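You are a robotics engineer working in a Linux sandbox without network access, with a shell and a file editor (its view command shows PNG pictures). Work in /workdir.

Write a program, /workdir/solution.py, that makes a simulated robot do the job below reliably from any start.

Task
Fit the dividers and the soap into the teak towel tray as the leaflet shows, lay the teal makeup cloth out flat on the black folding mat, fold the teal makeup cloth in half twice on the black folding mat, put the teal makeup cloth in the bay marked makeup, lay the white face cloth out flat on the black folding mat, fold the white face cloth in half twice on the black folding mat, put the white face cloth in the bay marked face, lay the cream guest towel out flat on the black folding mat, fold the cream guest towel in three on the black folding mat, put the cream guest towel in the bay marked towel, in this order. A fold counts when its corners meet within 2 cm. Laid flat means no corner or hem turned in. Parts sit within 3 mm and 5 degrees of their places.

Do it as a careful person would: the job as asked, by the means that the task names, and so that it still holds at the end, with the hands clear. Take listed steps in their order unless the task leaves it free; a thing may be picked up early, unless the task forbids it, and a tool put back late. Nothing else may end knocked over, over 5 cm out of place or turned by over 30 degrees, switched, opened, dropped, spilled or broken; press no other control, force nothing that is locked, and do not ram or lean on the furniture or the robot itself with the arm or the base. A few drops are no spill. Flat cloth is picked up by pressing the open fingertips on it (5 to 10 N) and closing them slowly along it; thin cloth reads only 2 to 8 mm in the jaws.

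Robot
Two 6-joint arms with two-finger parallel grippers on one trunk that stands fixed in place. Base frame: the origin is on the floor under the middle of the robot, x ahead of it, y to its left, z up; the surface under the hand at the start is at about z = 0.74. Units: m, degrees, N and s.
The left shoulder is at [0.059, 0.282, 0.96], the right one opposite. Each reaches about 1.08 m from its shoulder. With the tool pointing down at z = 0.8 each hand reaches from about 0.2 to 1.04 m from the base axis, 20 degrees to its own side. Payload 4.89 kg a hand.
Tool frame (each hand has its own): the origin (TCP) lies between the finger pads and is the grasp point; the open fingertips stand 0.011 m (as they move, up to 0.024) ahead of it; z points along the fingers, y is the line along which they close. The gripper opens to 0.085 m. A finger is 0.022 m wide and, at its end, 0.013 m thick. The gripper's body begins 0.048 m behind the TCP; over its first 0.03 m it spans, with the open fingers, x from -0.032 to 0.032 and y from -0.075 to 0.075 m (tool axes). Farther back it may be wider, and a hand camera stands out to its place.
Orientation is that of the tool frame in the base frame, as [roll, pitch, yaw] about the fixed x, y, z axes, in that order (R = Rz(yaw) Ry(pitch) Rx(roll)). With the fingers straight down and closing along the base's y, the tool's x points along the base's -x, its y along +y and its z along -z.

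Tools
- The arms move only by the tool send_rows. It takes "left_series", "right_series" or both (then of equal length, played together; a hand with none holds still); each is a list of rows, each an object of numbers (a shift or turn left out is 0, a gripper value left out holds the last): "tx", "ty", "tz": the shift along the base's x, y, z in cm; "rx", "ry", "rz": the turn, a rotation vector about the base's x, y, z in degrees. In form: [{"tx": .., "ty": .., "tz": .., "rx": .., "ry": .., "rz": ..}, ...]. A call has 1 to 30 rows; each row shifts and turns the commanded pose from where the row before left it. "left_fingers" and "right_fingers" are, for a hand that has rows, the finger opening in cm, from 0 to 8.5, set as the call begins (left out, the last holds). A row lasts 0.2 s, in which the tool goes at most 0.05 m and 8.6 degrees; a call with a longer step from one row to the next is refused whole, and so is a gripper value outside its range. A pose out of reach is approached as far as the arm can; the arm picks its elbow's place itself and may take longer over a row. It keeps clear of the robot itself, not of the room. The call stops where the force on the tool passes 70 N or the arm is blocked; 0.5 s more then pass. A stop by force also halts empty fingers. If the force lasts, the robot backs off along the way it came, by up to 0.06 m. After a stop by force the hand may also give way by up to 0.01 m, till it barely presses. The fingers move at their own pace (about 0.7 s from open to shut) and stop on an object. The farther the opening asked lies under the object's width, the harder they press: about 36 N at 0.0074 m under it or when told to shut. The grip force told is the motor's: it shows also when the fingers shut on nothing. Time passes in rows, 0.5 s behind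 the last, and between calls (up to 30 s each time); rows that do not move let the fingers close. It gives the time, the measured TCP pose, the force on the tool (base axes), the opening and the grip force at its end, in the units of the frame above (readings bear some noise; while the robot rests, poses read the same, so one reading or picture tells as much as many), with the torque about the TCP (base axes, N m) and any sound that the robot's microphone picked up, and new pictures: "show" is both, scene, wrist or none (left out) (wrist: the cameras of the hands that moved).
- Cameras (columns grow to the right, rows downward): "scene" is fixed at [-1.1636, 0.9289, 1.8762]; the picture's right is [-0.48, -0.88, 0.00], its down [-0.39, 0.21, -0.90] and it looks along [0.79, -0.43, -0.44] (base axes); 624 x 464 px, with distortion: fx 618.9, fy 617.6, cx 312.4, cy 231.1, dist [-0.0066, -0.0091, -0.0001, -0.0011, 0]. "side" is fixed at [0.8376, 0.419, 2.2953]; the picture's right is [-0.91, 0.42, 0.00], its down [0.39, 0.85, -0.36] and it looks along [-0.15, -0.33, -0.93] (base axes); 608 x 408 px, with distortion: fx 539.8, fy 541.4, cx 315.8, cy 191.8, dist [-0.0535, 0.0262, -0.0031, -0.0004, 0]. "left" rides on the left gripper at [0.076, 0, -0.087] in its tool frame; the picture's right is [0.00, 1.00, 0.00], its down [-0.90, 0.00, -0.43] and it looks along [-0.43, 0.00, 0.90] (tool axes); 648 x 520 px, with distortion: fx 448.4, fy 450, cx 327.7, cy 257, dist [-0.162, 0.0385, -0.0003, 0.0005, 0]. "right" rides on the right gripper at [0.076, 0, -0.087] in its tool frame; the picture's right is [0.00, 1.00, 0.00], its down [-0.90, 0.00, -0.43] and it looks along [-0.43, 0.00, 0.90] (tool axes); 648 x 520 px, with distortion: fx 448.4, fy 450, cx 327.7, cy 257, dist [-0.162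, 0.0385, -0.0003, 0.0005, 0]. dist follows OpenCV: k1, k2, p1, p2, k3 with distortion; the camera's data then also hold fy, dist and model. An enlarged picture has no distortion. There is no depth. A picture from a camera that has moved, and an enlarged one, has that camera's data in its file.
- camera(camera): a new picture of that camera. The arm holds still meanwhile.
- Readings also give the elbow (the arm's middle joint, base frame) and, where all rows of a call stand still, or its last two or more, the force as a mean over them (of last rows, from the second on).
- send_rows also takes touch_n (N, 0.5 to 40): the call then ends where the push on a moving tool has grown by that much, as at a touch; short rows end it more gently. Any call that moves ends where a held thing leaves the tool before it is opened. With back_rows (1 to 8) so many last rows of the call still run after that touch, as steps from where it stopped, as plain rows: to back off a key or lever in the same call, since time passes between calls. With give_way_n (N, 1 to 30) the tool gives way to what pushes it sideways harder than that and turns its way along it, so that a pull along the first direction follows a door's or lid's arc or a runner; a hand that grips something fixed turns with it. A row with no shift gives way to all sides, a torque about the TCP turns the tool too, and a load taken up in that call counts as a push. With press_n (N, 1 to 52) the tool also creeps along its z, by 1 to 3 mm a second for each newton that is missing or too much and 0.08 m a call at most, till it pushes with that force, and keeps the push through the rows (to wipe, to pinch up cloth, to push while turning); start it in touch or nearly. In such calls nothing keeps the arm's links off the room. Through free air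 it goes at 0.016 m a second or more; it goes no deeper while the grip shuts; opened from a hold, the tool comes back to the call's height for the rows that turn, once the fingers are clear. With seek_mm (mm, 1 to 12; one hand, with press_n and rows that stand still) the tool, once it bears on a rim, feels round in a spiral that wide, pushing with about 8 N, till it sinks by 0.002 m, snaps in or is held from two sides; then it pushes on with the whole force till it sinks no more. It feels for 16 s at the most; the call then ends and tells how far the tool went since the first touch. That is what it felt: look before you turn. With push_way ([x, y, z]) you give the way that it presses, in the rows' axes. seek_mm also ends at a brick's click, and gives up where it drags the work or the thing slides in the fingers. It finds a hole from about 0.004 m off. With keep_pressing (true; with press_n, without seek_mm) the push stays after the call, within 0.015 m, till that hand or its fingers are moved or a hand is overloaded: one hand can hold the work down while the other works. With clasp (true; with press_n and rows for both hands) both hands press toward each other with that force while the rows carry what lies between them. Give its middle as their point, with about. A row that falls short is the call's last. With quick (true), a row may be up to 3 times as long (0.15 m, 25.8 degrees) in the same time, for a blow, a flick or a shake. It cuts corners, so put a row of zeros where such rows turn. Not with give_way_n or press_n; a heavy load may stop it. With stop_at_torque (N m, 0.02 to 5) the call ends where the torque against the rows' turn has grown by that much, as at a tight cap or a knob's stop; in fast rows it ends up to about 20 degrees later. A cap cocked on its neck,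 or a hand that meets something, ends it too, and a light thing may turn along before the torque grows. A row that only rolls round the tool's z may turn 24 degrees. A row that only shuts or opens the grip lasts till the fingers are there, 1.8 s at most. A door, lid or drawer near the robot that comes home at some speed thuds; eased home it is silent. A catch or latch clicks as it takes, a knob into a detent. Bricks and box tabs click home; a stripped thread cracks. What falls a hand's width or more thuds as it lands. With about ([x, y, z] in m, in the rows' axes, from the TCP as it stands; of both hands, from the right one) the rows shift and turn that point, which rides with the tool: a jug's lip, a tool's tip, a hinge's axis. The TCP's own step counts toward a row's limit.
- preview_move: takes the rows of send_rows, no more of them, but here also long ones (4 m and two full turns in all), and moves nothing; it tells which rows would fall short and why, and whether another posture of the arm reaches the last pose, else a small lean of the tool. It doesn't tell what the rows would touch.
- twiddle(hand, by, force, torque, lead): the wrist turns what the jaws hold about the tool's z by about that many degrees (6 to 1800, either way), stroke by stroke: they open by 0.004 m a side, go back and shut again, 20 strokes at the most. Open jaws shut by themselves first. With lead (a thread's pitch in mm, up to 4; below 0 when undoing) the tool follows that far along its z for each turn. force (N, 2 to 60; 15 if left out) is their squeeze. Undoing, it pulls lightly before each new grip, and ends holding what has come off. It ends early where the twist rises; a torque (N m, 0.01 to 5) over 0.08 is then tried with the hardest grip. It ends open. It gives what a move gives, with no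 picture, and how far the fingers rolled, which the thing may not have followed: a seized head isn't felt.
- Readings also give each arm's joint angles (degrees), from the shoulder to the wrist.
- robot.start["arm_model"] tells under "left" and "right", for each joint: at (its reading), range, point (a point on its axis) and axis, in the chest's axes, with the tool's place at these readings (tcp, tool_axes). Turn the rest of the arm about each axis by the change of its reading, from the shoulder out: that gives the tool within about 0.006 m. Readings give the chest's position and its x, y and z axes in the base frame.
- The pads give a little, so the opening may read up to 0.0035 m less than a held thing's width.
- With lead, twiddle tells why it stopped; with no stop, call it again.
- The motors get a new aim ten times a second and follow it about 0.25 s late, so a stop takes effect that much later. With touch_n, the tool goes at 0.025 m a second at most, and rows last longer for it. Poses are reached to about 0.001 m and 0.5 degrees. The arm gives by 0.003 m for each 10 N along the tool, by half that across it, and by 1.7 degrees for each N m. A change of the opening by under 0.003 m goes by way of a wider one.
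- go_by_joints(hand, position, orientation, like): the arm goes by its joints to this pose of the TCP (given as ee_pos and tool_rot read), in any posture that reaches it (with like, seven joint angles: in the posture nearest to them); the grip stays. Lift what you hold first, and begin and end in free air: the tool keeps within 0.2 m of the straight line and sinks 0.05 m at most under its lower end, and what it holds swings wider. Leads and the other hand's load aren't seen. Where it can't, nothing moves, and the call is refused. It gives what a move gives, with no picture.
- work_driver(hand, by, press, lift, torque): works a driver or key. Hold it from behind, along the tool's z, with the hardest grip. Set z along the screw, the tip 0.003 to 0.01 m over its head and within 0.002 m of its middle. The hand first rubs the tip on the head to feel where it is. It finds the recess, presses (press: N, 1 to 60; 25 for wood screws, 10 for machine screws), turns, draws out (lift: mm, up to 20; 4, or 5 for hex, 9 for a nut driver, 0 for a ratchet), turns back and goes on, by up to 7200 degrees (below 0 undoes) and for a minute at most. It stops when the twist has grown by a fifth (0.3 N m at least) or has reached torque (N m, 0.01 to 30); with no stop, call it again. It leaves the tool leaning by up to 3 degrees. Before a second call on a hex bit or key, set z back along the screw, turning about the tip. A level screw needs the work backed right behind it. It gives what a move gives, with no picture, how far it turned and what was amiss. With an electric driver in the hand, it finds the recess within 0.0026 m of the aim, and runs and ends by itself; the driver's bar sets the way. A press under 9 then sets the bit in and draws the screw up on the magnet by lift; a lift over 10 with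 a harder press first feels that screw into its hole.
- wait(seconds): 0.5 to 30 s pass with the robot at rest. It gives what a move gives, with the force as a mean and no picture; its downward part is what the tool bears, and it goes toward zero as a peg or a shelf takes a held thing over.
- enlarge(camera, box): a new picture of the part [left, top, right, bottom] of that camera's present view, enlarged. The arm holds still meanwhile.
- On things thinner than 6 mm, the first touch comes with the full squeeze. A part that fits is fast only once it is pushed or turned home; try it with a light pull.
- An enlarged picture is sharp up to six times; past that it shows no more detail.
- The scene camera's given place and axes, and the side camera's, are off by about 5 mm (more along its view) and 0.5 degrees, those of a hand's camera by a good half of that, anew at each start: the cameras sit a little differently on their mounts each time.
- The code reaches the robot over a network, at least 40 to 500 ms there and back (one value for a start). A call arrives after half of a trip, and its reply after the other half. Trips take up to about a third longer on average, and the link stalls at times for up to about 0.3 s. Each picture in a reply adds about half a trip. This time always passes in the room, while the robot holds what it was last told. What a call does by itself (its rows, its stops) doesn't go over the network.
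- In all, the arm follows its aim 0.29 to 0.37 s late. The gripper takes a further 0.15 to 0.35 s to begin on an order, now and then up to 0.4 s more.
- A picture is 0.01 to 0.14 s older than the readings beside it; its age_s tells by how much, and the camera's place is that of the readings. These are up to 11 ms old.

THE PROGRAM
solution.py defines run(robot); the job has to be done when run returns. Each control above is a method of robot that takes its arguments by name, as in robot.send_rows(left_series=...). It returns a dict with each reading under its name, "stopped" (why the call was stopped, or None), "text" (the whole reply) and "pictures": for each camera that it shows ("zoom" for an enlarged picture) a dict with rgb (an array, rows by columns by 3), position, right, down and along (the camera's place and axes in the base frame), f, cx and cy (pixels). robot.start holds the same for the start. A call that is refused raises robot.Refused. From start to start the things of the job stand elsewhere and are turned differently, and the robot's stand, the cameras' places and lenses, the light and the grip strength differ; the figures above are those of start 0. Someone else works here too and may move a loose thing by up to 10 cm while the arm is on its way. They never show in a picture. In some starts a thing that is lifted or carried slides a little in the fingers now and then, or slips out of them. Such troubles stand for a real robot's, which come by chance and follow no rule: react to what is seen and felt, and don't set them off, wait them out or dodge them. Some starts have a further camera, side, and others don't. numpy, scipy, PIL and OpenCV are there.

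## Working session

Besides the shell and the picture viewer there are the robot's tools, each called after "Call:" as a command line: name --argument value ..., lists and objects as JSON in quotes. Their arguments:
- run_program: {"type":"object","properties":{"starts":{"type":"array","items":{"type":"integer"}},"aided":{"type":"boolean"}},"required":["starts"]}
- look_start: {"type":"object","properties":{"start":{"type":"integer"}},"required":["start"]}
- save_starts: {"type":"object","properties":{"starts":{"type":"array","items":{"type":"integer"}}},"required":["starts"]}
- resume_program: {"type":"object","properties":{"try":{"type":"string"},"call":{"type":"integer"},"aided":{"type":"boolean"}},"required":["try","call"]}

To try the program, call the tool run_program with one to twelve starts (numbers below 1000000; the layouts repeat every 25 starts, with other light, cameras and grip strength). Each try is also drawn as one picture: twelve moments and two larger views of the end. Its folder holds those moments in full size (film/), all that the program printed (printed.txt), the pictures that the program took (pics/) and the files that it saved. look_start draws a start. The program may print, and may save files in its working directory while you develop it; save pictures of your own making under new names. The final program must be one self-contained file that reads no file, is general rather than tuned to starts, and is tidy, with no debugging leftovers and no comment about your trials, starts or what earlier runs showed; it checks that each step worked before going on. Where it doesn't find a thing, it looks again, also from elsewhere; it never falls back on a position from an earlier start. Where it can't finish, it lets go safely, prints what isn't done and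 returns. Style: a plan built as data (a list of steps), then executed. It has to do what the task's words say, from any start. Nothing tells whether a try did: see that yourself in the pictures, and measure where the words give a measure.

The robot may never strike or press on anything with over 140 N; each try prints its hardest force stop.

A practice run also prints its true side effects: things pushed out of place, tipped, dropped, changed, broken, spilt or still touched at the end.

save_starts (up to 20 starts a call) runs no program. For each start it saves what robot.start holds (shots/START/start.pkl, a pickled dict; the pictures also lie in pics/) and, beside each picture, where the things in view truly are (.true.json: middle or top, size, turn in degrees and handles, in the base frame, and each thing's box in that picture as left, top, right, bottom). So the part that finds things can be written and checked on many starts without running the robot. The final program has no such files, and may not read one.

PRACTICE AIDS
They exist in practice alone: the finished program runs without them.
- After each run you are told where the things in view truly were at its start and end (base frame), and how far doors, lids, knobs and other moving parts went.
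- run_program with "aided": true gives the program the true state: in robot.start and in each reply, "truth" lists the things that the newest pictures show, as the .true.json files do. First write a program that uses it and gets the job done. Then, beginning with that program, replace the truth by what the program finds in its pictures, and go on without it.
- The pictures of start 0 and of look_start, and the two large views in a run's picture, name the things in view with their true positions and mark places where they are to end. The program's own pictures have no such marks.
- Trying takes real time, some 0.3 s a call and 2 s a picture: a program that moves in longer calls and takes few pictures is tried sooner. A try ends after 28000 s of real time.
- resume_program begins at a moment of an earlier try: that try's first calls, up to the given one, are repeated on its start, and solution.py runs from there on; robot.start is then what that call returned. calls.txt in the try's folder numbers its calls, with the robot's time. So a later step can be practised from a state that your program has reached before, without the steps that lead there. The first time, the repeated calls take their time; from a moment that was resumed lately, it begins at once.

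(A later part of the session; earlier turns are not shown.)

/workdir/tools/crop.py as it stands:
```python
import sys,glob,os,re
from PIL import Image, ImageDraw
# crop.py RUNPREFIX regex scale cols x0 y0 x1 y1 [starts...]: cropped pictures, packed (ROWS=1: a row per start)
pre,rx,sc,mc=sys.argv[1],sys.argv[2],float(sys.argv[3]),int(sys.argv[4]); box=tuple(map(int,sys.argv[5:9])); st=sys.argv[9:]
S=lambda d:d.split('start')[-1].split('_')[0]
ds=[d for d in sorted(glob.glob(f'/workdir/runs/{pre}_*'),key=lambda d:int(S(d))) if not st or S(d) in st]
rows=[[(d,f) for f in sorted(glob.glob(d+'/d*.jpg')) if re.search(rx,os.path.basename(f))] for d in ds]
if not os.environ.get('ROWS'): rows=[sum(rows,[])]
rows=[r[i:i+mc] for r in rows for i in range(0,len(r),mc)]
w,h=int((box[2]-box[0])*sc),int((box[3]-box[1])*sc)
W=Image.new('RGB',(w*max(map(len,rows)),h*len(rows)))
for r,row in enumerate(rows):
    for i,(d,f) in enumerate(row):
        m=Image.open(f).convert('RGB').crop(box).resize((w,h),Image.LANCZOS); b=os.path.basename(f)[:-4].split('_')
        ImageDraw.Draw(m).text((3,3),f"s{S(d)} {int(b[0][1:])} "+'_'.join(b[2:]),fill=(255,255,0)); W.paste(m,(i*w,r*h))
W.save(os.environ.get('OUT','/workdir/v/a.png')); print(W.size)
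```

View /workdir/v/a.png

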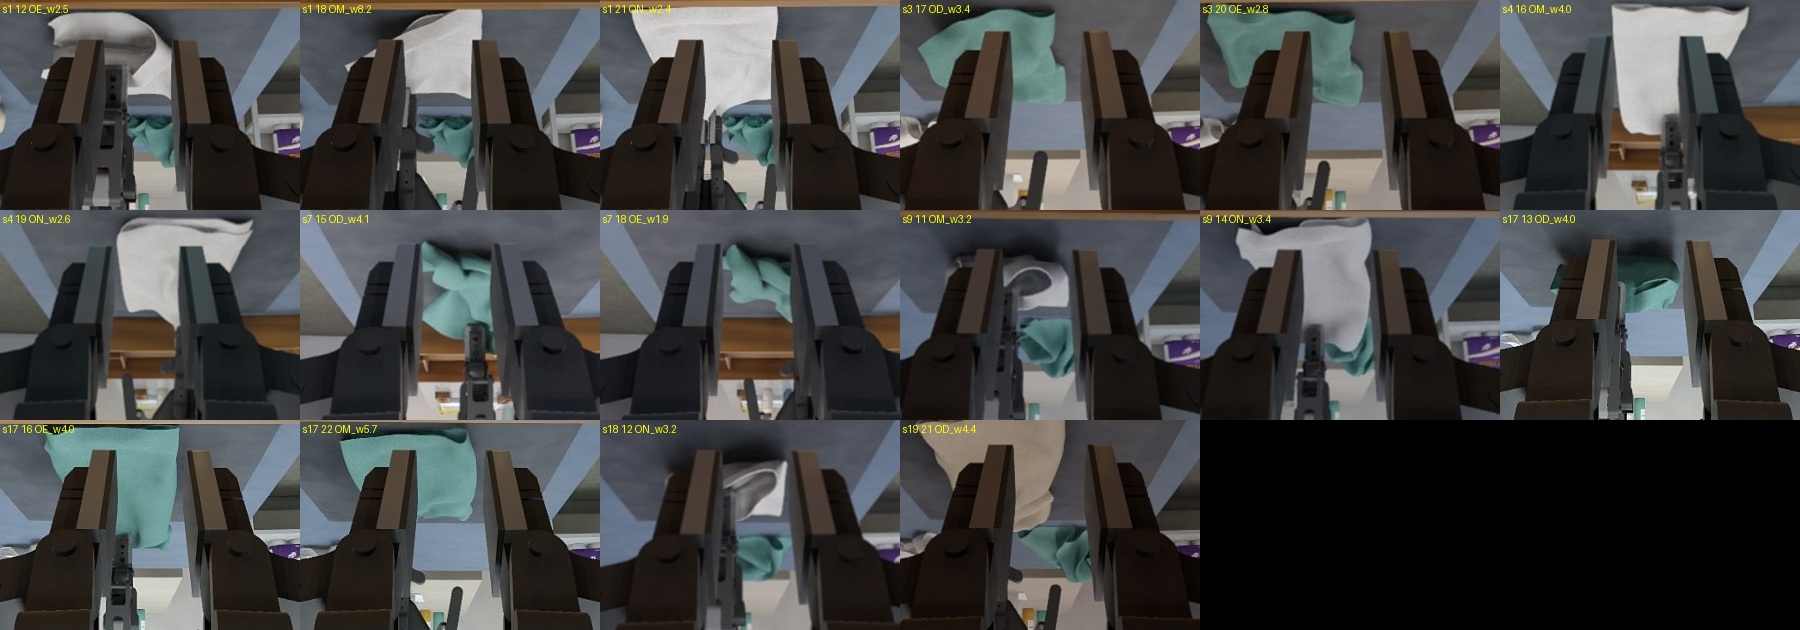

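```bash
cd /workdir; for s in 1 3 4 9 17 18 19 6; do grep -E '^# (STATE|spread|TROUBLE)' runs/016_start$s/log.txt | sed -E "s/# spread \[.*\] \[.*\] ([0-9.]+) (True|False) (-?[0-9]+) \{'right': (-?[0-9]+), 'left': (-?[0-9]+)\} \[ ?(-?1).*'w': ([0-9.]+), 'depth': ([0-9.]+).*/sp \1 \2 a\3 f\6 w\7 d\8/" | awk -v s=$s '/^sp/{p=$0} /TROUBLE/{p=""} /STATE/{ if ($5>0.9 && p!="") print "s"s,p,"=>",$0; p=""}' | sed 's/# STATE//'; done; python tools/crop.py 016 '_g[0-9]|010_c1.._part' 0.8 6 190 60 540 410 1 3 4 9 17 18 19
```

```text
s1 sp 0.24 True a179 f1 w0.022 d0.009 =>  whole 0.24 0.93 area 582 sides [231. 229. 233. 237.] diag [325. 332.]
s1 sp 0.241 True a86 f1 w0.032 d0.014 =>  whole 0.241 0.95 area 596 sides [239. 242. 234. 242.] diag [330. 346.]
s3 sp 0.235 True a2 f-1 w0.032 d0.012 =>  whole 0.235 0.92 area 575 sides [224. 238. 242. 236.] diag [327. 337.]
s4 sp 0.213 False a0 f1 w0.032 d0.018 =>  part 0.213 0.93 area 579 sides [246. 234. 238. 242.] diag [343. 336.]
s4 sp 0.246 True a178 f-1 w0.032 d0.012 =>  whole 0.246 0.97 area 604 sides [236. 238. 245. 242.] diag [339. 341.]
s9 sp 0.214 False a81 f1 w0.032 d0.018 =>  part 0.214 0.93 area 579 sides [242. 240. 234. 232.] diag [329. 342.]
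s9 sp 0.243 True a179 f1 w0.032 d0.012 =>  whole 0.243 0.97 area 605 sides [239. 238. 245. 242.] diag [335. 346.]
s9 sp 0.231 True a181 f-1 w0.026 d0.019 =>  whole 0.231 0.91 area 571 sides [215. 222. 237. 240.] diag [309. 336.]
s18 sp 0.198 False a38 f1 w0.032 d0.018 =>  part 0.198 0.96 area 602 sides [243. 240. 238. 236.] diag [336. 341.]
s19 sp 0.327 True a4 f-1 w0.032 d0.012 =>  whole 0.327 0.98 area 799 sides [325. 244. 321. 242.] diag [406. 402.]
s19 sp 0.315 True a92 f-1 w0.026 d0.019 =>  whole 0.315 0.95 area 770 sides [316. 232. 327. 237.] diag [396. 399.]
s6 sp 0.318 False a178 f1 w0.032 d0.018 =>  part 0.318 0.91 area 742 sides [312. 220. 328. 212.] diag [383. 389.]
s6 sp 0.294 False a87 f1 w0.032 d0.018 =>  part 0.294 0.98 area 795 sides [325. 228. 322. 237.] diag [403. 393.]
(1680, 840)
```

View /workdir/v/a.png

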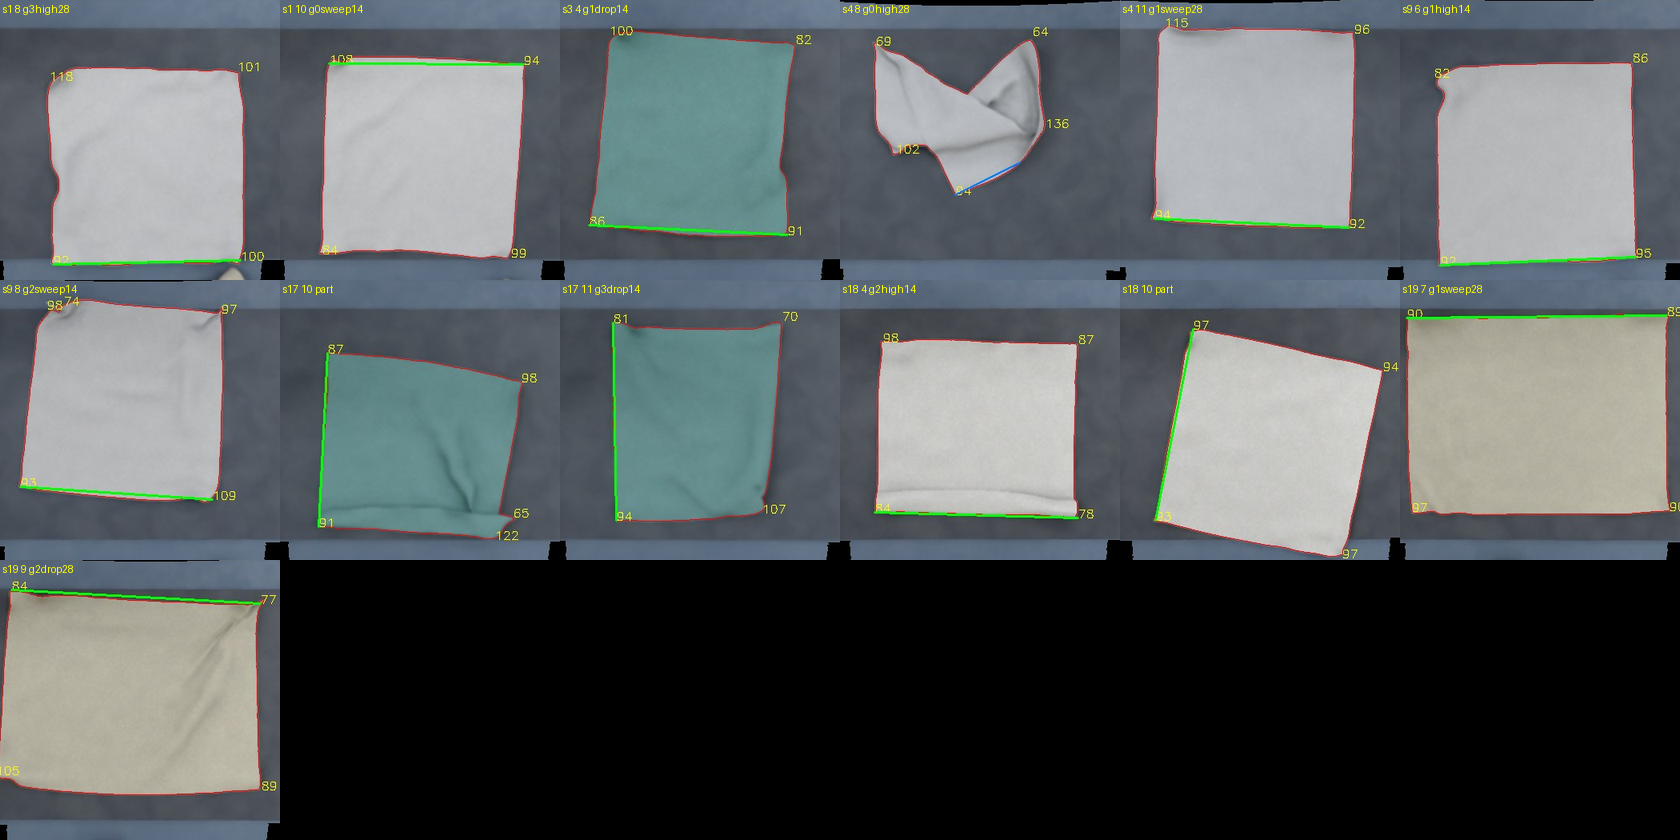

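```bash
cd /workdir; for s in 1 4; do grep -m1 -A9 '^# drag_out' runs/016_start$s/log.txt | cut -c1-210 | tail -7; done; grep -B2 'TROUBLE an arm' runs/016*/log.txt | cut -c1-330 | sed 's/runs.016_//'; grep -h -B4 'TROUBLE stopped' runs/016*/log.txt | grep pinched
```

```text
21 t=33.0 (4) 4 {'press_n': 7} L [0.8303,0.6085,0.764] [-180,0,96] F[-0.7,-0.6,7.1] w0.0404 g0.7 
22 t=39.3 (18) 4 {'left_fingers': 0, 'press_n': 7} L [0.8306,0.6084,0.7656] [180,0,96] F[-0.6,0.1,6.4] w0.0021 g6.3 
# pinched 0.04 [('left', 0.0021, 6.3, 0)]
23 t=44.0 (17) 19  L [0.6334,0.2984,1.0922] [-180,0,-165] F[0.0,-0.2,-0.6] w0.0004 g0.1 stopped in row 19 (left hand): the held thing left the tool; the commanded pose is now the measured one
# TROUBLE stopped in row 19 (left hand): the held thing left the tool; the commanded pose is now the measured one
24 t=45.2 (3) 1 {'left_fingers': 1.54, 'right_fingers': 8.5} L [0.6334,0.2984,1.0926] [-180,1,-165] F[0.0,0.0,0.5] w0.0156 g0.0 R [0.4456,-0.1426,1.045] [-180,0,-120] F[0.3,-0.7,0.2] w0.0851 g0.0 
25 t=46.1 (2) 1  L [0.6334,0.2984,1.0926] [-180,1,-165] F[0.4,-0.4,-0.4] w0.0156 g0.0 
21 t=44.1 (4) 4 {'press_n': 7} L [0.84,0.2516,0.7638] [180,0,128] F[-1.7,-0.6,7.2] w0.0405 g0.8 
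22 t=50.7 (20) 4 {'left_fingers': 0, 'press_n': 7} L [0.8399,0.2509,0.7653] [180,0,128] F[1.2,-0.5,6.5] w0.0018 g1.2 
# pinched 0.04 [('left', 0.0018, 1.2, 0)]
23 t=55.1 (7) 17  L [0.6196,-0.0816,1.0974] [-180,0,-146] F[0.4,-0.6,-0.4] w0.0002 g31.6 
24 t=59.3 (4) 16  L [0.7126,0.1341,0.7755] [-180,0,-115] F[0.8,0.1,0.1] w0.0002 g30.9 
25 t=61.0 (2) 1 {'left_fingers': 3.5} L [0.7126,0.1339,0.7755] [-180,0,-115] F[-0.4,0.3,0.0] w0.0349 g0.2 
26 t=62.6 (2) 2  L [0.7117,0.132,0.8485] [180,0,-115] F[-0.2,-0.2,0.4] w0.0349 g0.0 
start2/log.txt-76 t=182.4 (2) 3  R [0.581,-0.3149,0.9104] [180,1,-91] F[3.2,-3.1,-35.5] w0.0506 g0.2 
start2/log.txt-77 t=185.8 (3) 12 {'right_fingers': 8.5} L [0.4456,0.2035,1.0219] [-180,-3,120] F[0.4,0.6,-0.1] w0.0167 g0.0 R [0.7008,-0.2202,1.1496] [-180,-12,-180] F[0.4,0.4,0.4] w0.0848 g0.1 
start2/log.txt:# TROUBLE an arm fell short of its aim
--
start7/log.txt-26 t=60.9 (6) 13 {'left_fingers': 3.2, 'right_fingers': 3.2} L [0.5426,-0.0423,0.8242] [176,6,15] F[-20.6,23.7,-5.4] w0.0322 g0.1 R [0.4734,-0.0805,0.8315] [175,11,-165] F[20.4,-24.9,3.9] w0.032 g0.0 
start7/log.txt-27 t=62.6 (3) 3  L [0.5328,-0.0356,0.7728] [-180,10,16] F[-34.5,44.6,-15.8] w0.0322 g0.0 R [0.4743,-0.0799,0.7815] [177,12,-164] F[34.7,-44.0,15.5] w0.032 g0.1 
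start7/log.txt:# TROUBLE an arm fell short of its aim
# pinched 0.04 [('left', 0.0021, 6.3, 0)]
# pinched 0.022 [('left', 0.0067, 8.0, 2), ('right', 0.0021, 29.7, 2)]
# pinched 0.026 [('right', 0.0084, 29.1, 0)]
# pinched 0.032 [('left', 0.0073, 5.5, 0), ('right', 0.0024, 28.2, 0)]
```

```bash
cd /workdir; ls; ls dev tools runs; wc -l dev/*.py; cat dev/p1_motion.py
```

```text
dev
pics
runs
shots
solution.py
start0
tools
v
dev:
__pycache__
base.py
core.py
dbg.py
fake.py
looks.py
off.py
old_p5.txt
p1_motion.py
p2_vision.py
p3_eyes.py
p4_parts.py
p5_cloth.py
replay.py
truth.py
vis.py

runs:
003_start0
004_start0
005_start0
006_start3
006_start4
006_start5
006_start6
006_start7
006_start8
007_start3
007_start4
007_start5
007_start6
007_start7
007_start8
008_start0
008_start1
008_start10
008_start11
008_start12
008_start13
008_start14
008_start15
008_start16
008_start18
008_start2
008_start9
009_start4
010_start0
010_start1
010_start11
010_start12
010_start14
010_start15
010_start16
010_start19
010_start2
010_start20
010_start5
010_start9
011_start0
011_start1
011_start11
011_start12
011_start14
011_start15
011_start2
011_start9
012_start0
012_start1
012_start14
012_start17
012_start18
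012_start19
012_start2
012_start3
012_start4
012_start6
012_start7
012_start9
013_start4
014_start4
015_start4
016_start0
016_start1
016_start14
016_start17
016_start18
016_start19
016_start2
016_start3
016_start4
016_start6
016_start7
016_start9

tools:
crop.py
grid.py
last.sh
mont.py
summ.py
  101 dev/base.py
    2 dev/core.py
   71 dev/dbg.py
   24 dev/fake.py
   20 dev/looks.py
   16 dev/off.py
  280 dev/p1_motion.py
  284 dev/p2_vision.py
   68 dev/p3_eyes.py
  287 dev/p4_parts.py
  298 dev/p5_cloth.py
    9 dev/replay.py
    6 dev/truth.py
   12 dev/vis.py
 1478 total
import itertools

import cv2
import numpy as np
from scipy import ndimage, optimize, spatial
from scipy.spatial.transform import Rotation

HANDS = ("left", "right")
SIDE = {"left": 1, "right": -1}
OTHER = {"left": "right", "right": "left"}

# The robot (m).
TIP = 0.024                                  # shut fingertips ahead of the TCP
WRIST = 0.242                                # wrist centre behind the TCP
ARM_LENGTH = 0.805                           # usable distance from shoulder to first wrist joint
LENS = np.array([0.076, 0.0, -0.087])        # hand camera in the tool frame
WIDE = 0.085
FINGERS_DOWN = Rotation.from_euler("xyz", [180, 0, 180], degrees=True)


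def note(*a):
    pass


def draw(*a, **k):
    pass


class Trouble(Exception):
    """A move or a check went wrong; the step may be tried again."""


# ---------------------------------------------------------------- geometry

def unit(v):
    return np.asarray(v, float) / max(np.linalg.norm(v), 1e-9)


def heading(v):
    return np.degrees(np.arctan2(v[1], v[0]))


def way(angle):
    return np.array([np.cos(np.radians(angle)), np.sin(np.radians(angle))])


def across(v):
    return np.array([-v[1], v[0]])


def wrap(angle, period=360):
    return (angle + period / 2) % period - period / 2


def pose(xy, z, yaw=0.0, lean=(0.0, 0.0)):
    """Fingertip point, turn about the vertical and the level way the fingers lean (degrees).

    At yaw 0 the jaws close along y and the camera is on the robot's side of the hand."""
    return np.array([xy[0], xy[1], z, yaw, lean[0], lean[1]], float)


def shifted(q, xy=(0.0, 0.0), z=0.0):
    return q + pose(xy, z)


def rotation_of(q):
    return (Rotation.from_rotvec([q[5], -q[4], 0], degrees=True)
            * Rotation.from_euler("z", q[3], degrees=True) * FINGERS_DOWN)


def tcp_of(q):
    return q[:3] - rotation_of(q).apply([0, 0, TIP])


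def shoulder(hand):
    return np.array([0.06, 0.42 * SIDE[hand], 0.96])


def wrist_of(hand, q):
    """Wrist centre, second and first wrist joint, and the shoulder joint in the forearm's plane."""
    axis = rotation_of(q).apply([0, 0, 1])
    wrist = q[:3] - (WRIST + TIP) * axis
    out = (wrist - shoulder(hand))[:2]
    turn = heading(out) + SIDE[hand] * np.degrees(np.arcsin(min(1, 0.134 / np.linalg.norm(out))))
    normal = np.append(across(way(turn)), 0)
    second = wrist - 0.1 * unit(np.cross(axis, normal))
    return wrist, second, second + 0.134 * SIDE[hand] * normal, shoulder(hand)


def arm_stretch(hand, q):
    first, root = wrist_of(hand, q)[2:]
    return np.linalg.norm(first - root)


def arm_spheres(hand, q):
    """Rows of (x, y, z, radius) that roughly fill the hand, its camera, the wrist and the forearm."""
    wrist, second, first, root = wrist_of(hand, q)
    half = (first - root) / 2
    up = unit(np.cross(half, np.cross([0, 0, 1], half)))
    elbow = root + half + up * np.sqrt(max(0, 0.41 ** 2 - half @ half))
    x, y, z = rotation_of(q).as_matrix().T
    body = q[:3] - 0.09 * z
    links = [(q[:3] - 0.01 * z, body, 0.016), (body - 0.04 * y, body + 0.04 * y, 0.03), (body, wrist - 0.02 * z, 0.042),
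             (body, tcp_of(q) + LENS[0] * x + LENS[2] * z, 0.028), (wrist, second, 0.055), (second, first, 0.055),
             (first, elbow, 0.05)]
    return np.vstack([np.c_[np.linspace(a, b, 7), np.full(7, radius)] for a, b, radius in links])


def gap_between(a, b):
    return (spatial.distance.cdist(a[:, :3], b[:, :3]) - a[:, 3:] - b[:, 3]).min()


def arm_gap(poses):
    """The room left between the two arms."""
    return gap_between(*(arm_spheres(h, poses[h]) for h in HANDS))


def wrist_roll(hand, q):
    """The angle of the arm's last joint."""
    wrist, second = wrist_of(hand, q)[:2]
    return q[3] + wrap(heading(rotation_of(q).inv().apply(second - wrist)) - q[3])


def in_reach(hand, q, length=ARM_LENGTH):
    return arm_stretch(hand, q) < length and abs(wrist_roll(hand, q)) < 168


def leaned(hand, q, along=None, length=ARM_LENGTH):
    """The pose, leaned just far enough to be in reach (away from the shoulder, or along a line)."""
    out = unit(q[:2] - shoulder(hand)[:2])
    step = out if along is None else along * np.sign(along @ out)
    q = q.copy()
    for _ in range(45):
        if arm_stretch(hand, q) < length:
            break
        q[4:] += step
    return q


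def paired(poses, lines=None, above=0.0):
    """Both poses, leaned as little as will keep them in reach and clear of each other.

    Each hand leans along its line only. The poses stay good that far above. None if no lean will do."""
    def usable(h, q):
        return in_reach(h, q) and in_reach(h, shifted(q, z=above))

    if all(usable(h, q) for h, q in poses.items()) and arm_gap(poses) > 0.015:
        return poses
    apart = unit(poses["left"][:2] - poses["right"][:2])
    choices = []
    for h in HANDS:
        ways = [lines[h]] if lines else [apart, unit(poses[h][:2] - shoulder(h)[:2])]
        tried = [(t * t, poses[h] + pose((0, 0), 0, 0, t * w)) for w in ways for t in range(-32, 33, 4)]
        choices.append([(cost, q, arm_spheres(h, q)) for cost, q in tried if usable(h, q)])
    for left, right in sorted(itertools.product(*choices), key=lambda pair: pair[0][0] + pair[1][0]):
        if gap_between(left[2], right[2]) > 0.015:
            return {"left": left[1], "right": right[1]}


# ---------------------------------------------------------------- moving

class Arms:
    """Moves both hands through fingertip poses and keeps the newest readings."""

    def __init__(self, robot):
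        self.robot = robot
        self.reading = robot.start
        self.aim = {h: pose((0, 0), 0) for h in HANDS}
        for h in HANDS:
            self.aim[h] = self.measured(h)

    def call(self, name, **arguments):
        try:
            reply = getattr(self.robot, name)(**arguments)
        except self.robot.Refused as refusal:
            raise Trouble(f"{name} was refused: {refusal}")
        if "left_ee_pos" in reply:
            self.reading = reply
        return reply

    def tool(self, hand):
        return (np.array(self.reading[hand + "_ee_pos"]),
                Rotation.from_euler("xyz", self.reading[hand + "_tool_rot"], degrees=True))

    def measured(self, hand):
        tcp, turn = self.tool(hand)
        axis = turn.apply([0, 0, 1])
        lean = unit(axis[:2]) * np.degrees(np.arccos(np.clip(-axis[2], -1, 1)))
        upright = Rotation.from_rotvec([-lean[1], lean[0], 0], degrees=True) * turn
        yaw = heading(-upright.apply([1, 0, 0]))
        yaw = self.aim[hand][3] + wrap(yaw - self.aim[hand][3])
        tip = tcp + TIP * axis
        return pose(tip, tip[2], yaw, lean)

    def width(self, hand):
        return self.reading[hand + "_grip_width"]

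    def force(self, hand):
        return np.array(self.reading[hand + "_force"])

    def go(self, paths, speed=0.24, fingers=None, rest=0, **options):
        """Takes each hand through its list of poses, in step. Returns whether a touch ended it."""
        paths = {h: np.atleast_2d(p) for h, p in paths.items()}
        still = {h: (p == self.aim[h]).all() for h, p in paths.items()}
        track = {h: [self.aim[h] if still[h] else self.measured(h)] for h in paths}
        for i in range(max(len(p) for p in paths.values())):
            legs = {h: (track[h][-1], p[min(i, len(p) - 1)]) for h, p in paths.items()}
            count = 1
            for a, b in legs.values():
                turn = np.hypot(b[3] - a[3], np.linalg.norm(b[4:] - a[4:]))
                length = np.linalg.norm(b[:3] - a[:3])
                count = max(count, turn / 8, length / (0.2 * speed),
                            (length + TIP * np.radians(np.linalg.norm(b[4:] - a[4:]))) / 0.049)
            for h, (a, b) in legs.items():
                track[h] += list(np.linspace(a, b, int(np.ceil(count)) + 1)[1:])
        for poses in track.values():
            poses += [poses[-1]] * rest
        total = len(next(iter(track.values()))) - 1
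        size = int(np.ceil(total / np.ceil(total / 30)))
        for first in range(0, total, size):
            part = {h: poses[first:first + size + 1] for h, poses in track.items()}
            arguments = {h + "_series": [row_between(a, b) for a, b in zip(p, p[1:])] for h, p in part.items()}
            arguments.update({h + "_fingers": round(100 * w, 2) for h, w in (fingers or {}).items() if first == 0})
            stopped = self.call("send_rows", **arguments, **options)["stopped"]
            astray = False
            for h, p in part.items():
                self.aim[h] = p[-1]
                now = self.measured(h)
                off = np.linalg.norm(now[:3] - p[-1][:3]) > 0.012 or np.abs(now[3:] - p[-1][3:]).max() > 4
                if stopped or off or "press_n" in options:
                    self.aim[h] = now
                astray |= off and "press_n" not in options
            if stopped and "as much as was asked" in stopped:
                return True
            if stopped or astray:
                raise Trouble(stopped or "an arm fell short of its aim")
        return False

    def travel(self, goals, **options):
        """A free move by the first route on which the arms keep clear of each other."""
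        now, end = dict(self.aim), {**self.aim, **goals}
        wide = [{h: shifted(q[h], (-0.04, 0.13 * SIDE[h])) for h in HANDS} for q in (now, end)]
        routes = [[end], [{**now, "left": end["left"]}, end], [{**now, "right": end["right"]}, end],
                  [wide[1], end], [*wide, end]]

        def room(route):
            return min(arm_gap({h: a[h] + t * (b[h] - a[h]) for h in HANDS})
                       for a, b in zip([now] + route, route) for t in np.linspace(0.1, 1, 8))

        route = next((r for r in routes if room(r) > 0.015), None) or max(routes, key=room)
        self.go({h: [stop[h] for stop in route] for h in HANDS}, **options)

    def settle(self, hand, q):
        """Repeats a short move until the hand reads as standing just there."""
        for _ in range(4):
            self.go({hand: q + 1e-9 * (self.aim[hand] == q)}, speed=0.08, rest=1)
            miss = self.measured(hand) - q
            note("settle", 1000 * miss[:3], miss[3:])
            if np.abs(miss[:3]).max() < 0.0005 and np.abs(miss[3:]).max() < 0.2:
                break

    def clear_away(self):
        """Opens the hands and lifts them, as far as they will go."""
        for attempt in (lambda: self.stay(HANDS, fingers={h: min(WIDE, self.width(h) + 0.015) for h in HANDS}),
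                        *(lambda h=h: self.go({h: leaned(h, shifted(self.aim[h], z=max(0, 0.9 - self.aim[h][2])))})
                          for h in HANDS)):
            try:
                attempt()
            except Trouble:
                pass

    def stay(self, hands, rows=1, **options):
        return self.go({h: self.aim[h] for h in hands}, rest=rows - 1, **options)


def row_between(a, b):
    shift = 100 * (tcp_of(b) - tcp_of(a))
    turn = (rotation_of(b) * rotation_of(a).inv()).as_rotvec(degrees=True)
    return {k: round(float(v), 4) for k, v in zip(("tx", "ty", "tz", "rx", "ry", "rz"), (*shift, *turn))}
```

```bash
cd /workdir; cat dev/p5_cloth.py
```

```text
# ---------------------------------------------------------------- cloths

PINCH = 0.032


class Cloth:
    def __init__(self, name, colour, size):
        self.name, self.colour, self.size = name, colour, np.array(size)


TEAL = Cloth("teal makeup cloth", is_teal, (0.25, 0.25))
WHITE = Cloth("white face cloth", is_white, (0.25, 0.25))
CREAM = Cloth("cream guest towel", is_cream, (0.25, 0.325))


class Hem:
    """A straight stretch of outline that begins at a square corner; the cloth lies to its left."""

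    def __init__(self, start, end, whole, worth):
        self.start, self.end, self.whole, self.worth = start, end, whole, worth
        self.length = np.linalg.norm(end - start)
        self.along = unit(end - start)
        self.inward = across(self.along)


def hems_of(blob, cloth):
    corners = corners_of(blob)
    count = len(blob.outline)
    hems = []
    for corner in corners:
        if abs(corner.angle - 90) > 15 or corner.blunt > 0.007 or min(corner.reach) < 25:
            continue
        for step, run in zip((1, -1), corner.reach):
            ends = [c for c in corners if c is not corner and 0 <= run + 6 - (step * (c.index - corner.index)) % count < 45]
            far = max(ends, key=lambda c: (step * (c.index - corner.index)) % count, default=None)
            end = far.point if far else blob.outline[(corner.index + step * (run - 10)) % count]
            length = np.linalg.norm(end - corner.point)
            if not 0.085 < length < cloth.size.max() + 0.02:
                continue
            fits = np.abs(length - cloth.size + 0.008).min() < 0.025
            whole = bool(far) and fits and abs(far.angle - 90) < 25
            worth = length + 0.2 * whole - 0.003 * abs(corner.angle - 90) + 0.0003 * min(min(corner.reach), 100)
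            hems.append(Hem(*(corner.point, end)[::step], whole, worth))
    return sorted(hems, key=lambda hem: -hem.worth)


def edge_drop(q):
    """How much lower than the fingertips' middle their edge stands when the hand leans."""
    return 0.011 * np.sin(np.radians(np.linalg.norm(q[4:])))


class Hold:
    """Two hands on one line of cloth; angle is the way from the right hand to the left."""

    def __init__(self, middle, span, angle, twists):
        self.middle, self.span, self.angle, self.twists = middle, span, angle, twists

    def upright(self, middle, z, angle, slack=0.0, lean=(0, 0)):
        return {h: pose(middle + SIDE[h] * way(angle) * (self.span - slack) / 2, z, angle + self.twists[h], lean)
                for h in HANDS}

    def grips(self):
        both = self.upright(self.middle, MAT, self.angle)
        return paired(both, {h: way(q[3]) for h, q in both.items()}, 0.06)

    def route(self, stations):
        """Both hands' poses at the grip and at each station, or None if the arms can't pass through them."""
        route = [self.grips()]
        for station in stations:
            if route[-1] is None:
                return None
            route.append(paired(self.upright(*station)))
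        if route[-1] is None:
            return None
        halfway = [{h: (a[h] + b[h]) / 2 for h in HANDS} for a, b in zip(route, route[1:])]
        if all(arm_gap(both) > 0.008 and all(in_reach(h, both[h], 0.813) for h in HANDS) for both in halfway):
            return route


def best_route(a, b, stations_for, turn=0):
    """The least strained way for two hands to take the points a and b and pass through the hold's stations."""
    found = []
    for right, left in ((a, b), (b, a)):
        angle = wrap(heading(left - right) - 90) + 90
        for inward in ((0, 0), (180, 0), (0, 180)) if -20 < angle < 200 else ():
            hold = Hold((a + b) / 2, np.linalg.norm(b - a), angle, {"right": turn - inward[0], "left": inward[1] - 180 - turn})
            route = hold.route(stations_for(hold))
            if route:
                strain = sum(np.linalg.norm(q[4:]) for q in route[0].values()) + abs(angle - 90) / 2 + 0.05 * sum(inward)
                found.append((strain, hold, route))
                break
    if not found:
        raise Trouble("the two hands can't take the cloth there")
    return min(found, key=lambda option: option[0])[1:]


def tracks(route):
    return {h: [both[h] for both in route] for h in HANDS}


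class ClothWork:
    def __init__(self, arms, eyes):
        self.arms, self.eyes = arms, eyes

    @property
    def mat(self):
        return self.eyes.mat

    def look(self, cloth, target=None, distance=0.5):
        target = self.mat if target is None else target
        others = [self.mat + offset for offset in ((0, 0.33), (0.2, 0.3), (0.22, 0.05), (0, 0))]
        for _ in range(7):
            view = self.eyes.view("left" if target[1] > -0.02 else "right", target, distance)
            chart = Chart(view, target, (0.24, 0.36), MAT + 0.002)
            room = (chart.xy[..., 1] > self.mat[1] - 0.21) & (chart.xy[..., 0] > self.mat[0] - 0.19)
            blobs = chart.blobs(cloth.colour(chart) & room, 0.005)
            blob = min(blobs, key=lambda b: np.linalg.norm(b.middle - target), default=None)
            draw(chart, blob, cloth)
            if blob and blob.whole:
                return blob
            target, distance = blob.middle if blob else others.pop(0), 0.6
        raise Trouble(f"the {cloth.name} is not in sight")

    def pinch(self, grips, opening=PINCH, press=7, above=0.0):
        arms = self.arms
        grips = {h: shifted(q, z=edge_drop(q) + above) for h, q in grips.items()}
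        goals = {h: self.eyes.parked(h, *grips.values()) for h in HANDS}
        goals.update({h: shifted(q, z=0.06) for h, q in grips.items()})
        arms.travel(goals, fingers={h: opening for h in grips})
        for attempt in range(2):
            arms.go({h: shifted(q, z=0.005) for h, q in grips.items()}, speed=0.1)
            arms.stay(grips, 4, press_n=press)
            arms.stay(grips, 4, press_n=press, fingers={h: 0 for h in grips})
            note("pinched", opening, [(h, arms.width(h), arms.reading[h + "_grasp_force"], round(np.linalg.norm(q[4:]))) for h, q in grips.items()])
            grips = {h: q for h, q in grips.items() if arms.width(h) < 0.0013}
            if not grips:
                return
            arms.go({h: shifted(q, z=0.025) for h, q in grips.items()}, fingers={h: opening + 0.004 for h in grips}, rest=2)
        raise Trouble("the pinch is empty")

    def rise(self, hands, by=0.07):
        self.arms.go({h: leaned(h, shifted(self.arms.aim[h], z=by)) for h in hands})

    def let_go(self, hands, opening=0.035):
        self.arms.stay(hands, fingers={h: opening for h in hands})
        self.rise(hands)

    def drag_out(self, cloth, blob):
        """Hangs the cloth from one outlying point and trails it onto the mat."""
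        arms = self.arms
        corners = corners_of(blob)
        corner = max(corners, key=lambda c: np.linalg.norm(c.point - blob.middle) - 0.001 * abs(c.angle - 85)
                     + 0.0005 * min(min(c.reach), 60) - 3 * max(0, np.linalg.norm(c.point - shoulder("left")[:2]) - 0.92)
                     + 0.01 * self.dice.random())
        note("drag_out", corner.point, corner.angle)
        hand = "left"
        q = pose(corner.point + 0.028 * corner.inward, MAT + 0.07, wrap(heading(corner.inward) + 30, 180) - 30)
        self.pinch({hand: shifted(leaned(hand, q, way(q[3])), z=-0.07)}, 0.04)
        length = np.linalg.norm(cloth.size)
        q = arms.aim[hand]
        along = way(65)
        end = self.mat + (-0.07, -0.09) + along * (length - 0.03)
        yaw = wrap(heading(-along) + q[3] - heading(corner.inward) + 30) - 30
        yaw = np.clip(yaw, -150, 120)
        start = end - along * (length + 0.02)
        arms.go({hand: [leaned(hand, pose(q[:2] - (0.04, 0), TABLE + length * 0.8, q[3])),
                        leaned(hand, pose(start, MAT + length, yaw)),
                        leaned(hand, pose(end - 0.06 * along, MAT + 0.04, yaw)),
                        leaned(hand, pose(end, MAT + 0.012, yaw))]})
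        self.let_go([hand])

    dice = np.random.default_rng(0)

    def plan_spread(self, cloth, hem, V):
        drop = cloth.size[np.argmax(np.abs(cloth.size - hem.length))] if hem.whole else 0.9 * np.linalg.norm(cloth.size)

        def stations(hold):
            hold.forward = f = np.array([np.sign(across(way(hold.angle)) @ hem.inward) * -1 if hem.whole else 1.0, 0])
            end = self.mat + f * (min(drop / 2, 0.135) - 0.02)
            start = np.clip(end - f * (drop + 0.02), (0.33, -1), (self.mat[0] + 0.16, 1))
            z = {"drop": 0.03, "high": 0.045}.get(V["rel"], 0.01)
            return [(hold.middle + 0.3 * drop * hem.inward, MAT + 0.7 * drop, hold.angle, 0.008),
                    ((hold.middle + start) / 2, MAT + drop + 0.03, (hold.angle + 90) / 2, 0.008),
                    (start, MAT + drop + 0.01, 90, 0.003),
                    (end - 0.05 * f, MAT + 0.05, 90, 0.003), (end, MAT + z, 90, 0.003)]

        ends = [p + V["inset"] * s * hem.along + V["depth"] * hem.inward for p, s in ((hem.start, 1), (hem.end, -1))]
        return best_route(*ends, stations)

    def spread(self, hem, hold, route, V):
        """Hangs the cloth from two points of one hem and trails it onto the mat."""
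        arms = self.arms
        note("spread", hem.start, hem.end, round(hem.length, 3), hem.whole, round(hold.angle), hold.twists, hold.forward, V)
        self.pinch({h: q + pose((0, 0), 0, 0, V["tilt"] * hem.inward) for h, q in route[0].items()}, V["w"])
        arms.go(tracks(route[1:4]), rest=3)
        arms.go(tracks(route[4:]), speed=0.16)
        if V["rel"] == "sweep":
            low = {h: np.r_[q[:2], MAT + 0.004 + edge_drop(q), q[3:]] for h, q in arms.aim.items()}
            arms.stay(HANDS, fingers={h: 0.05 for h in HANDS})
            arms.go(low)
            arms.go({h: leaned(h, shifted(low[h], 0.06 * hold.forward)) for h in HANDS}, speed=0.06)
            self.rise(HANDS)
        else:
            self.let_go(HANDS, 0.05)

    def unfold(self, cloth, blob, variant):
        """One move that leaves the cloth flatter."""
        ROUGH = dict(w=0.032, depth=0.018, inset=0.014, tilt=0, rel="drop")
        hems = hems_of(blob, cloth)
        for hem in hems:
            hem.worth += 0.04 * self.dice.random() + 0.15 * (cloth is CREAM and hem.whole and hem.length > 0.29)
            for held in self.held:
                hem.worth -= 0.3 * (hem.inward @ held[1] > 0.7 and abs((hem.start - held[0]) @ held[1]) < 0.06)
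        hems = [hem for hem in sorted(hems, key=lambda hem: -hem.worth) if hem.worth > 0.1][:4]
        far = max(itertools.combinations([c.point + 0.02 * c.inward for c in corners_of(blob)], 2),
                  key=lambda pair: np.linalg.norm(pair[0] - pair[1]) + 0.03 * self.dice.random(), default=None)
        if far and np.linalg.norm(far[0] - far[1]) > 0.18 and self.last != "stretch":
            hems.append(Hem(*far, False, None))
        if np.linalg.norm(blob.middle - self.mat) > 0.2 or self.stalls >= 3:
            hems, self.stalls = [], 0
        for hem in hems:
            V = variant() if hem.whole else ROUGH if hem.worth else dict(ROUGH, depth=0, inset=0, w=0.04)
            try:
                hold, route = self.plan_spread(cloth, hem, V)
            except Trouble:
                note("no route", hem.start, hem.end)
                continue
            self.last = "whole" if hem.whole else "part" if hem.worth else "stretch"
            self.length = hem.length
            self.spread(hem, hold, route, V)
            self.held = [(self.arms.aim["left"][:2], -hold.forward)]
            return V
        self.last, self.length = "drag", 0
        self.held = []
        self.drag_out(cloth, blob)

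    held, last, stalls = [], None, 0

    def fold_across(self, cloth, blob):
        """Pinches the middle line, lets both halves hang and lays them down together."""
        arms = self.arms
        corners = blob.rectangle()
        sides = [corners[1] - corners[0], corners[2] - corners[1]]
        line = max(sides, key=lambda side: abs(unit(side)[1]))
        half = cloth.size.min() / 2
        end = self.mat - (half / 2 - 0.015, 0)
        start = end + (half + 0.01, 0)

        def stations(hold):
            return [(hold.middle, MAT + half + 0.02, hold.angle, 0.003), (start, MAT + half + 0.015, 90, 0.003),
                    (end + (0.04, 0), MAT + 0.035, 90, 0.003, (25, 0)), (end, MAT + 0.014, 90, 0.003, (35, 0))]

        ends = [corners.mean(0) + s * (line / 2 - 0.022 * unit(line)) for s in (1, -1)]
        hold, route = best_route(*ends, stations)
        self.pinch(route[0])
        arms.go(tracks(route[1:3]), speed=0.12, rest=2, show="wrist")
        arms.go(tracks(route[3:]), speed=0.1)
        arms.stay(HANDS, fingers={h: 0.02 for h in HANDS})
        arms.go({h: [shifted(arms.aim[h], (-0.03, 0), 0.012), shifted(arms.aim[h], (-0.04, 0), 0.07)] for h in HANDS}, speed=0.1)

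    def fold_along(self, cloth, blob, opening=0.045, press=7):
        arms = self.arms
        corners = blob.rectangle()
        long = max([corners[1] - corners[0], corners[2] - corners[1]], key=np.linalg.norm)
        hand = "left" if self.mat[1] > 0 else "right"
        q = pose(corners.mean(0), MAT, wrap(heading(long) - 90, 180))
        self.pinch({hand: leaned(hand, q, way(q[3]))}, opening, press)
        half = cloth.size.min() / 2
        f = np.array([0, SIDE[hand]])
        end = self.mat + f * (half / 2 - 0.015)
        arms.go({hand: [pose(q[:2], MAT + half + 0.02, q[3]), pose(end - f * (half + 0.01), MAT + half + 0.015, 0)]}, speed=0.12, rest=2, show="wrist")
        arms.go({hand: [pose(end - 0.04 * f, MAT + 0.035, 0, -25 * f), pose(end, MAT + 0.016, 0, -35 * f)]}, speed=0.1)
        arms.stay([hand], fingers={hand: 0.025})
        arms.go({hand: [shifted(arms.aim[hand], 0.03 * f, 0.012), shifted(arms.aim[hand], 0.04 * f, 0.07)]}, speed=0.1)

    def fold_in_three(self, cloth, blob):
        arms = self.arms
        corners = blob.rectangle()
        short, long = sorted([corners[1] - corners[0], corners[2] - corners[1]], key=np.linalg.norm)
        third = np.linalg.norm(long) / 3
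        f = unit(long) * np.sign(long[1]) * (1 if self.mat[1] < 0.03 else -1)
        line = corners.mean(0) - f * third / 2
        crease = line + f * third

        def stations(hold):
            return [(line + f * third * 0.3, MAT + third * 0.7, hold.angle, 0.003),
                    (crease - f * 0.005, MAT + third - 0.008, hold.angle, 0.003),
                    (crease + f * (third - 0.015) * 0.7, MAT + third * 0.6, hold.angle, 0.003),
                    (crease + f * (third - 0.02), MAT + 0.018, hold.angle, 0.003, -25 * f)]

        hold, route = best_route(*[line + s * (short / 2 - 0.022 * unit(short)) for s in (1, -1)], stations)
        note("three", hold.angle, hold.twists, [q[4:] for q in route[0].values()])
        self.pinch(route[0])
        arms.go(tracks(route[1:3]), speed=0.1, rest=2, show="wrist")
        arms.go(tracks(route[3:]), speed=0.1)
        arms.stay(HANDS, fingers={h: 0.02 for h in HANDS})
        arms.go({h: [leaned(h, shifted(arms.aim[h], 0.03 * f, 0.012)), leaned(h, shifted(arms.aim[h], 0.04 * f, 0.07))] for h in HANDS}, speed=0.1)
```

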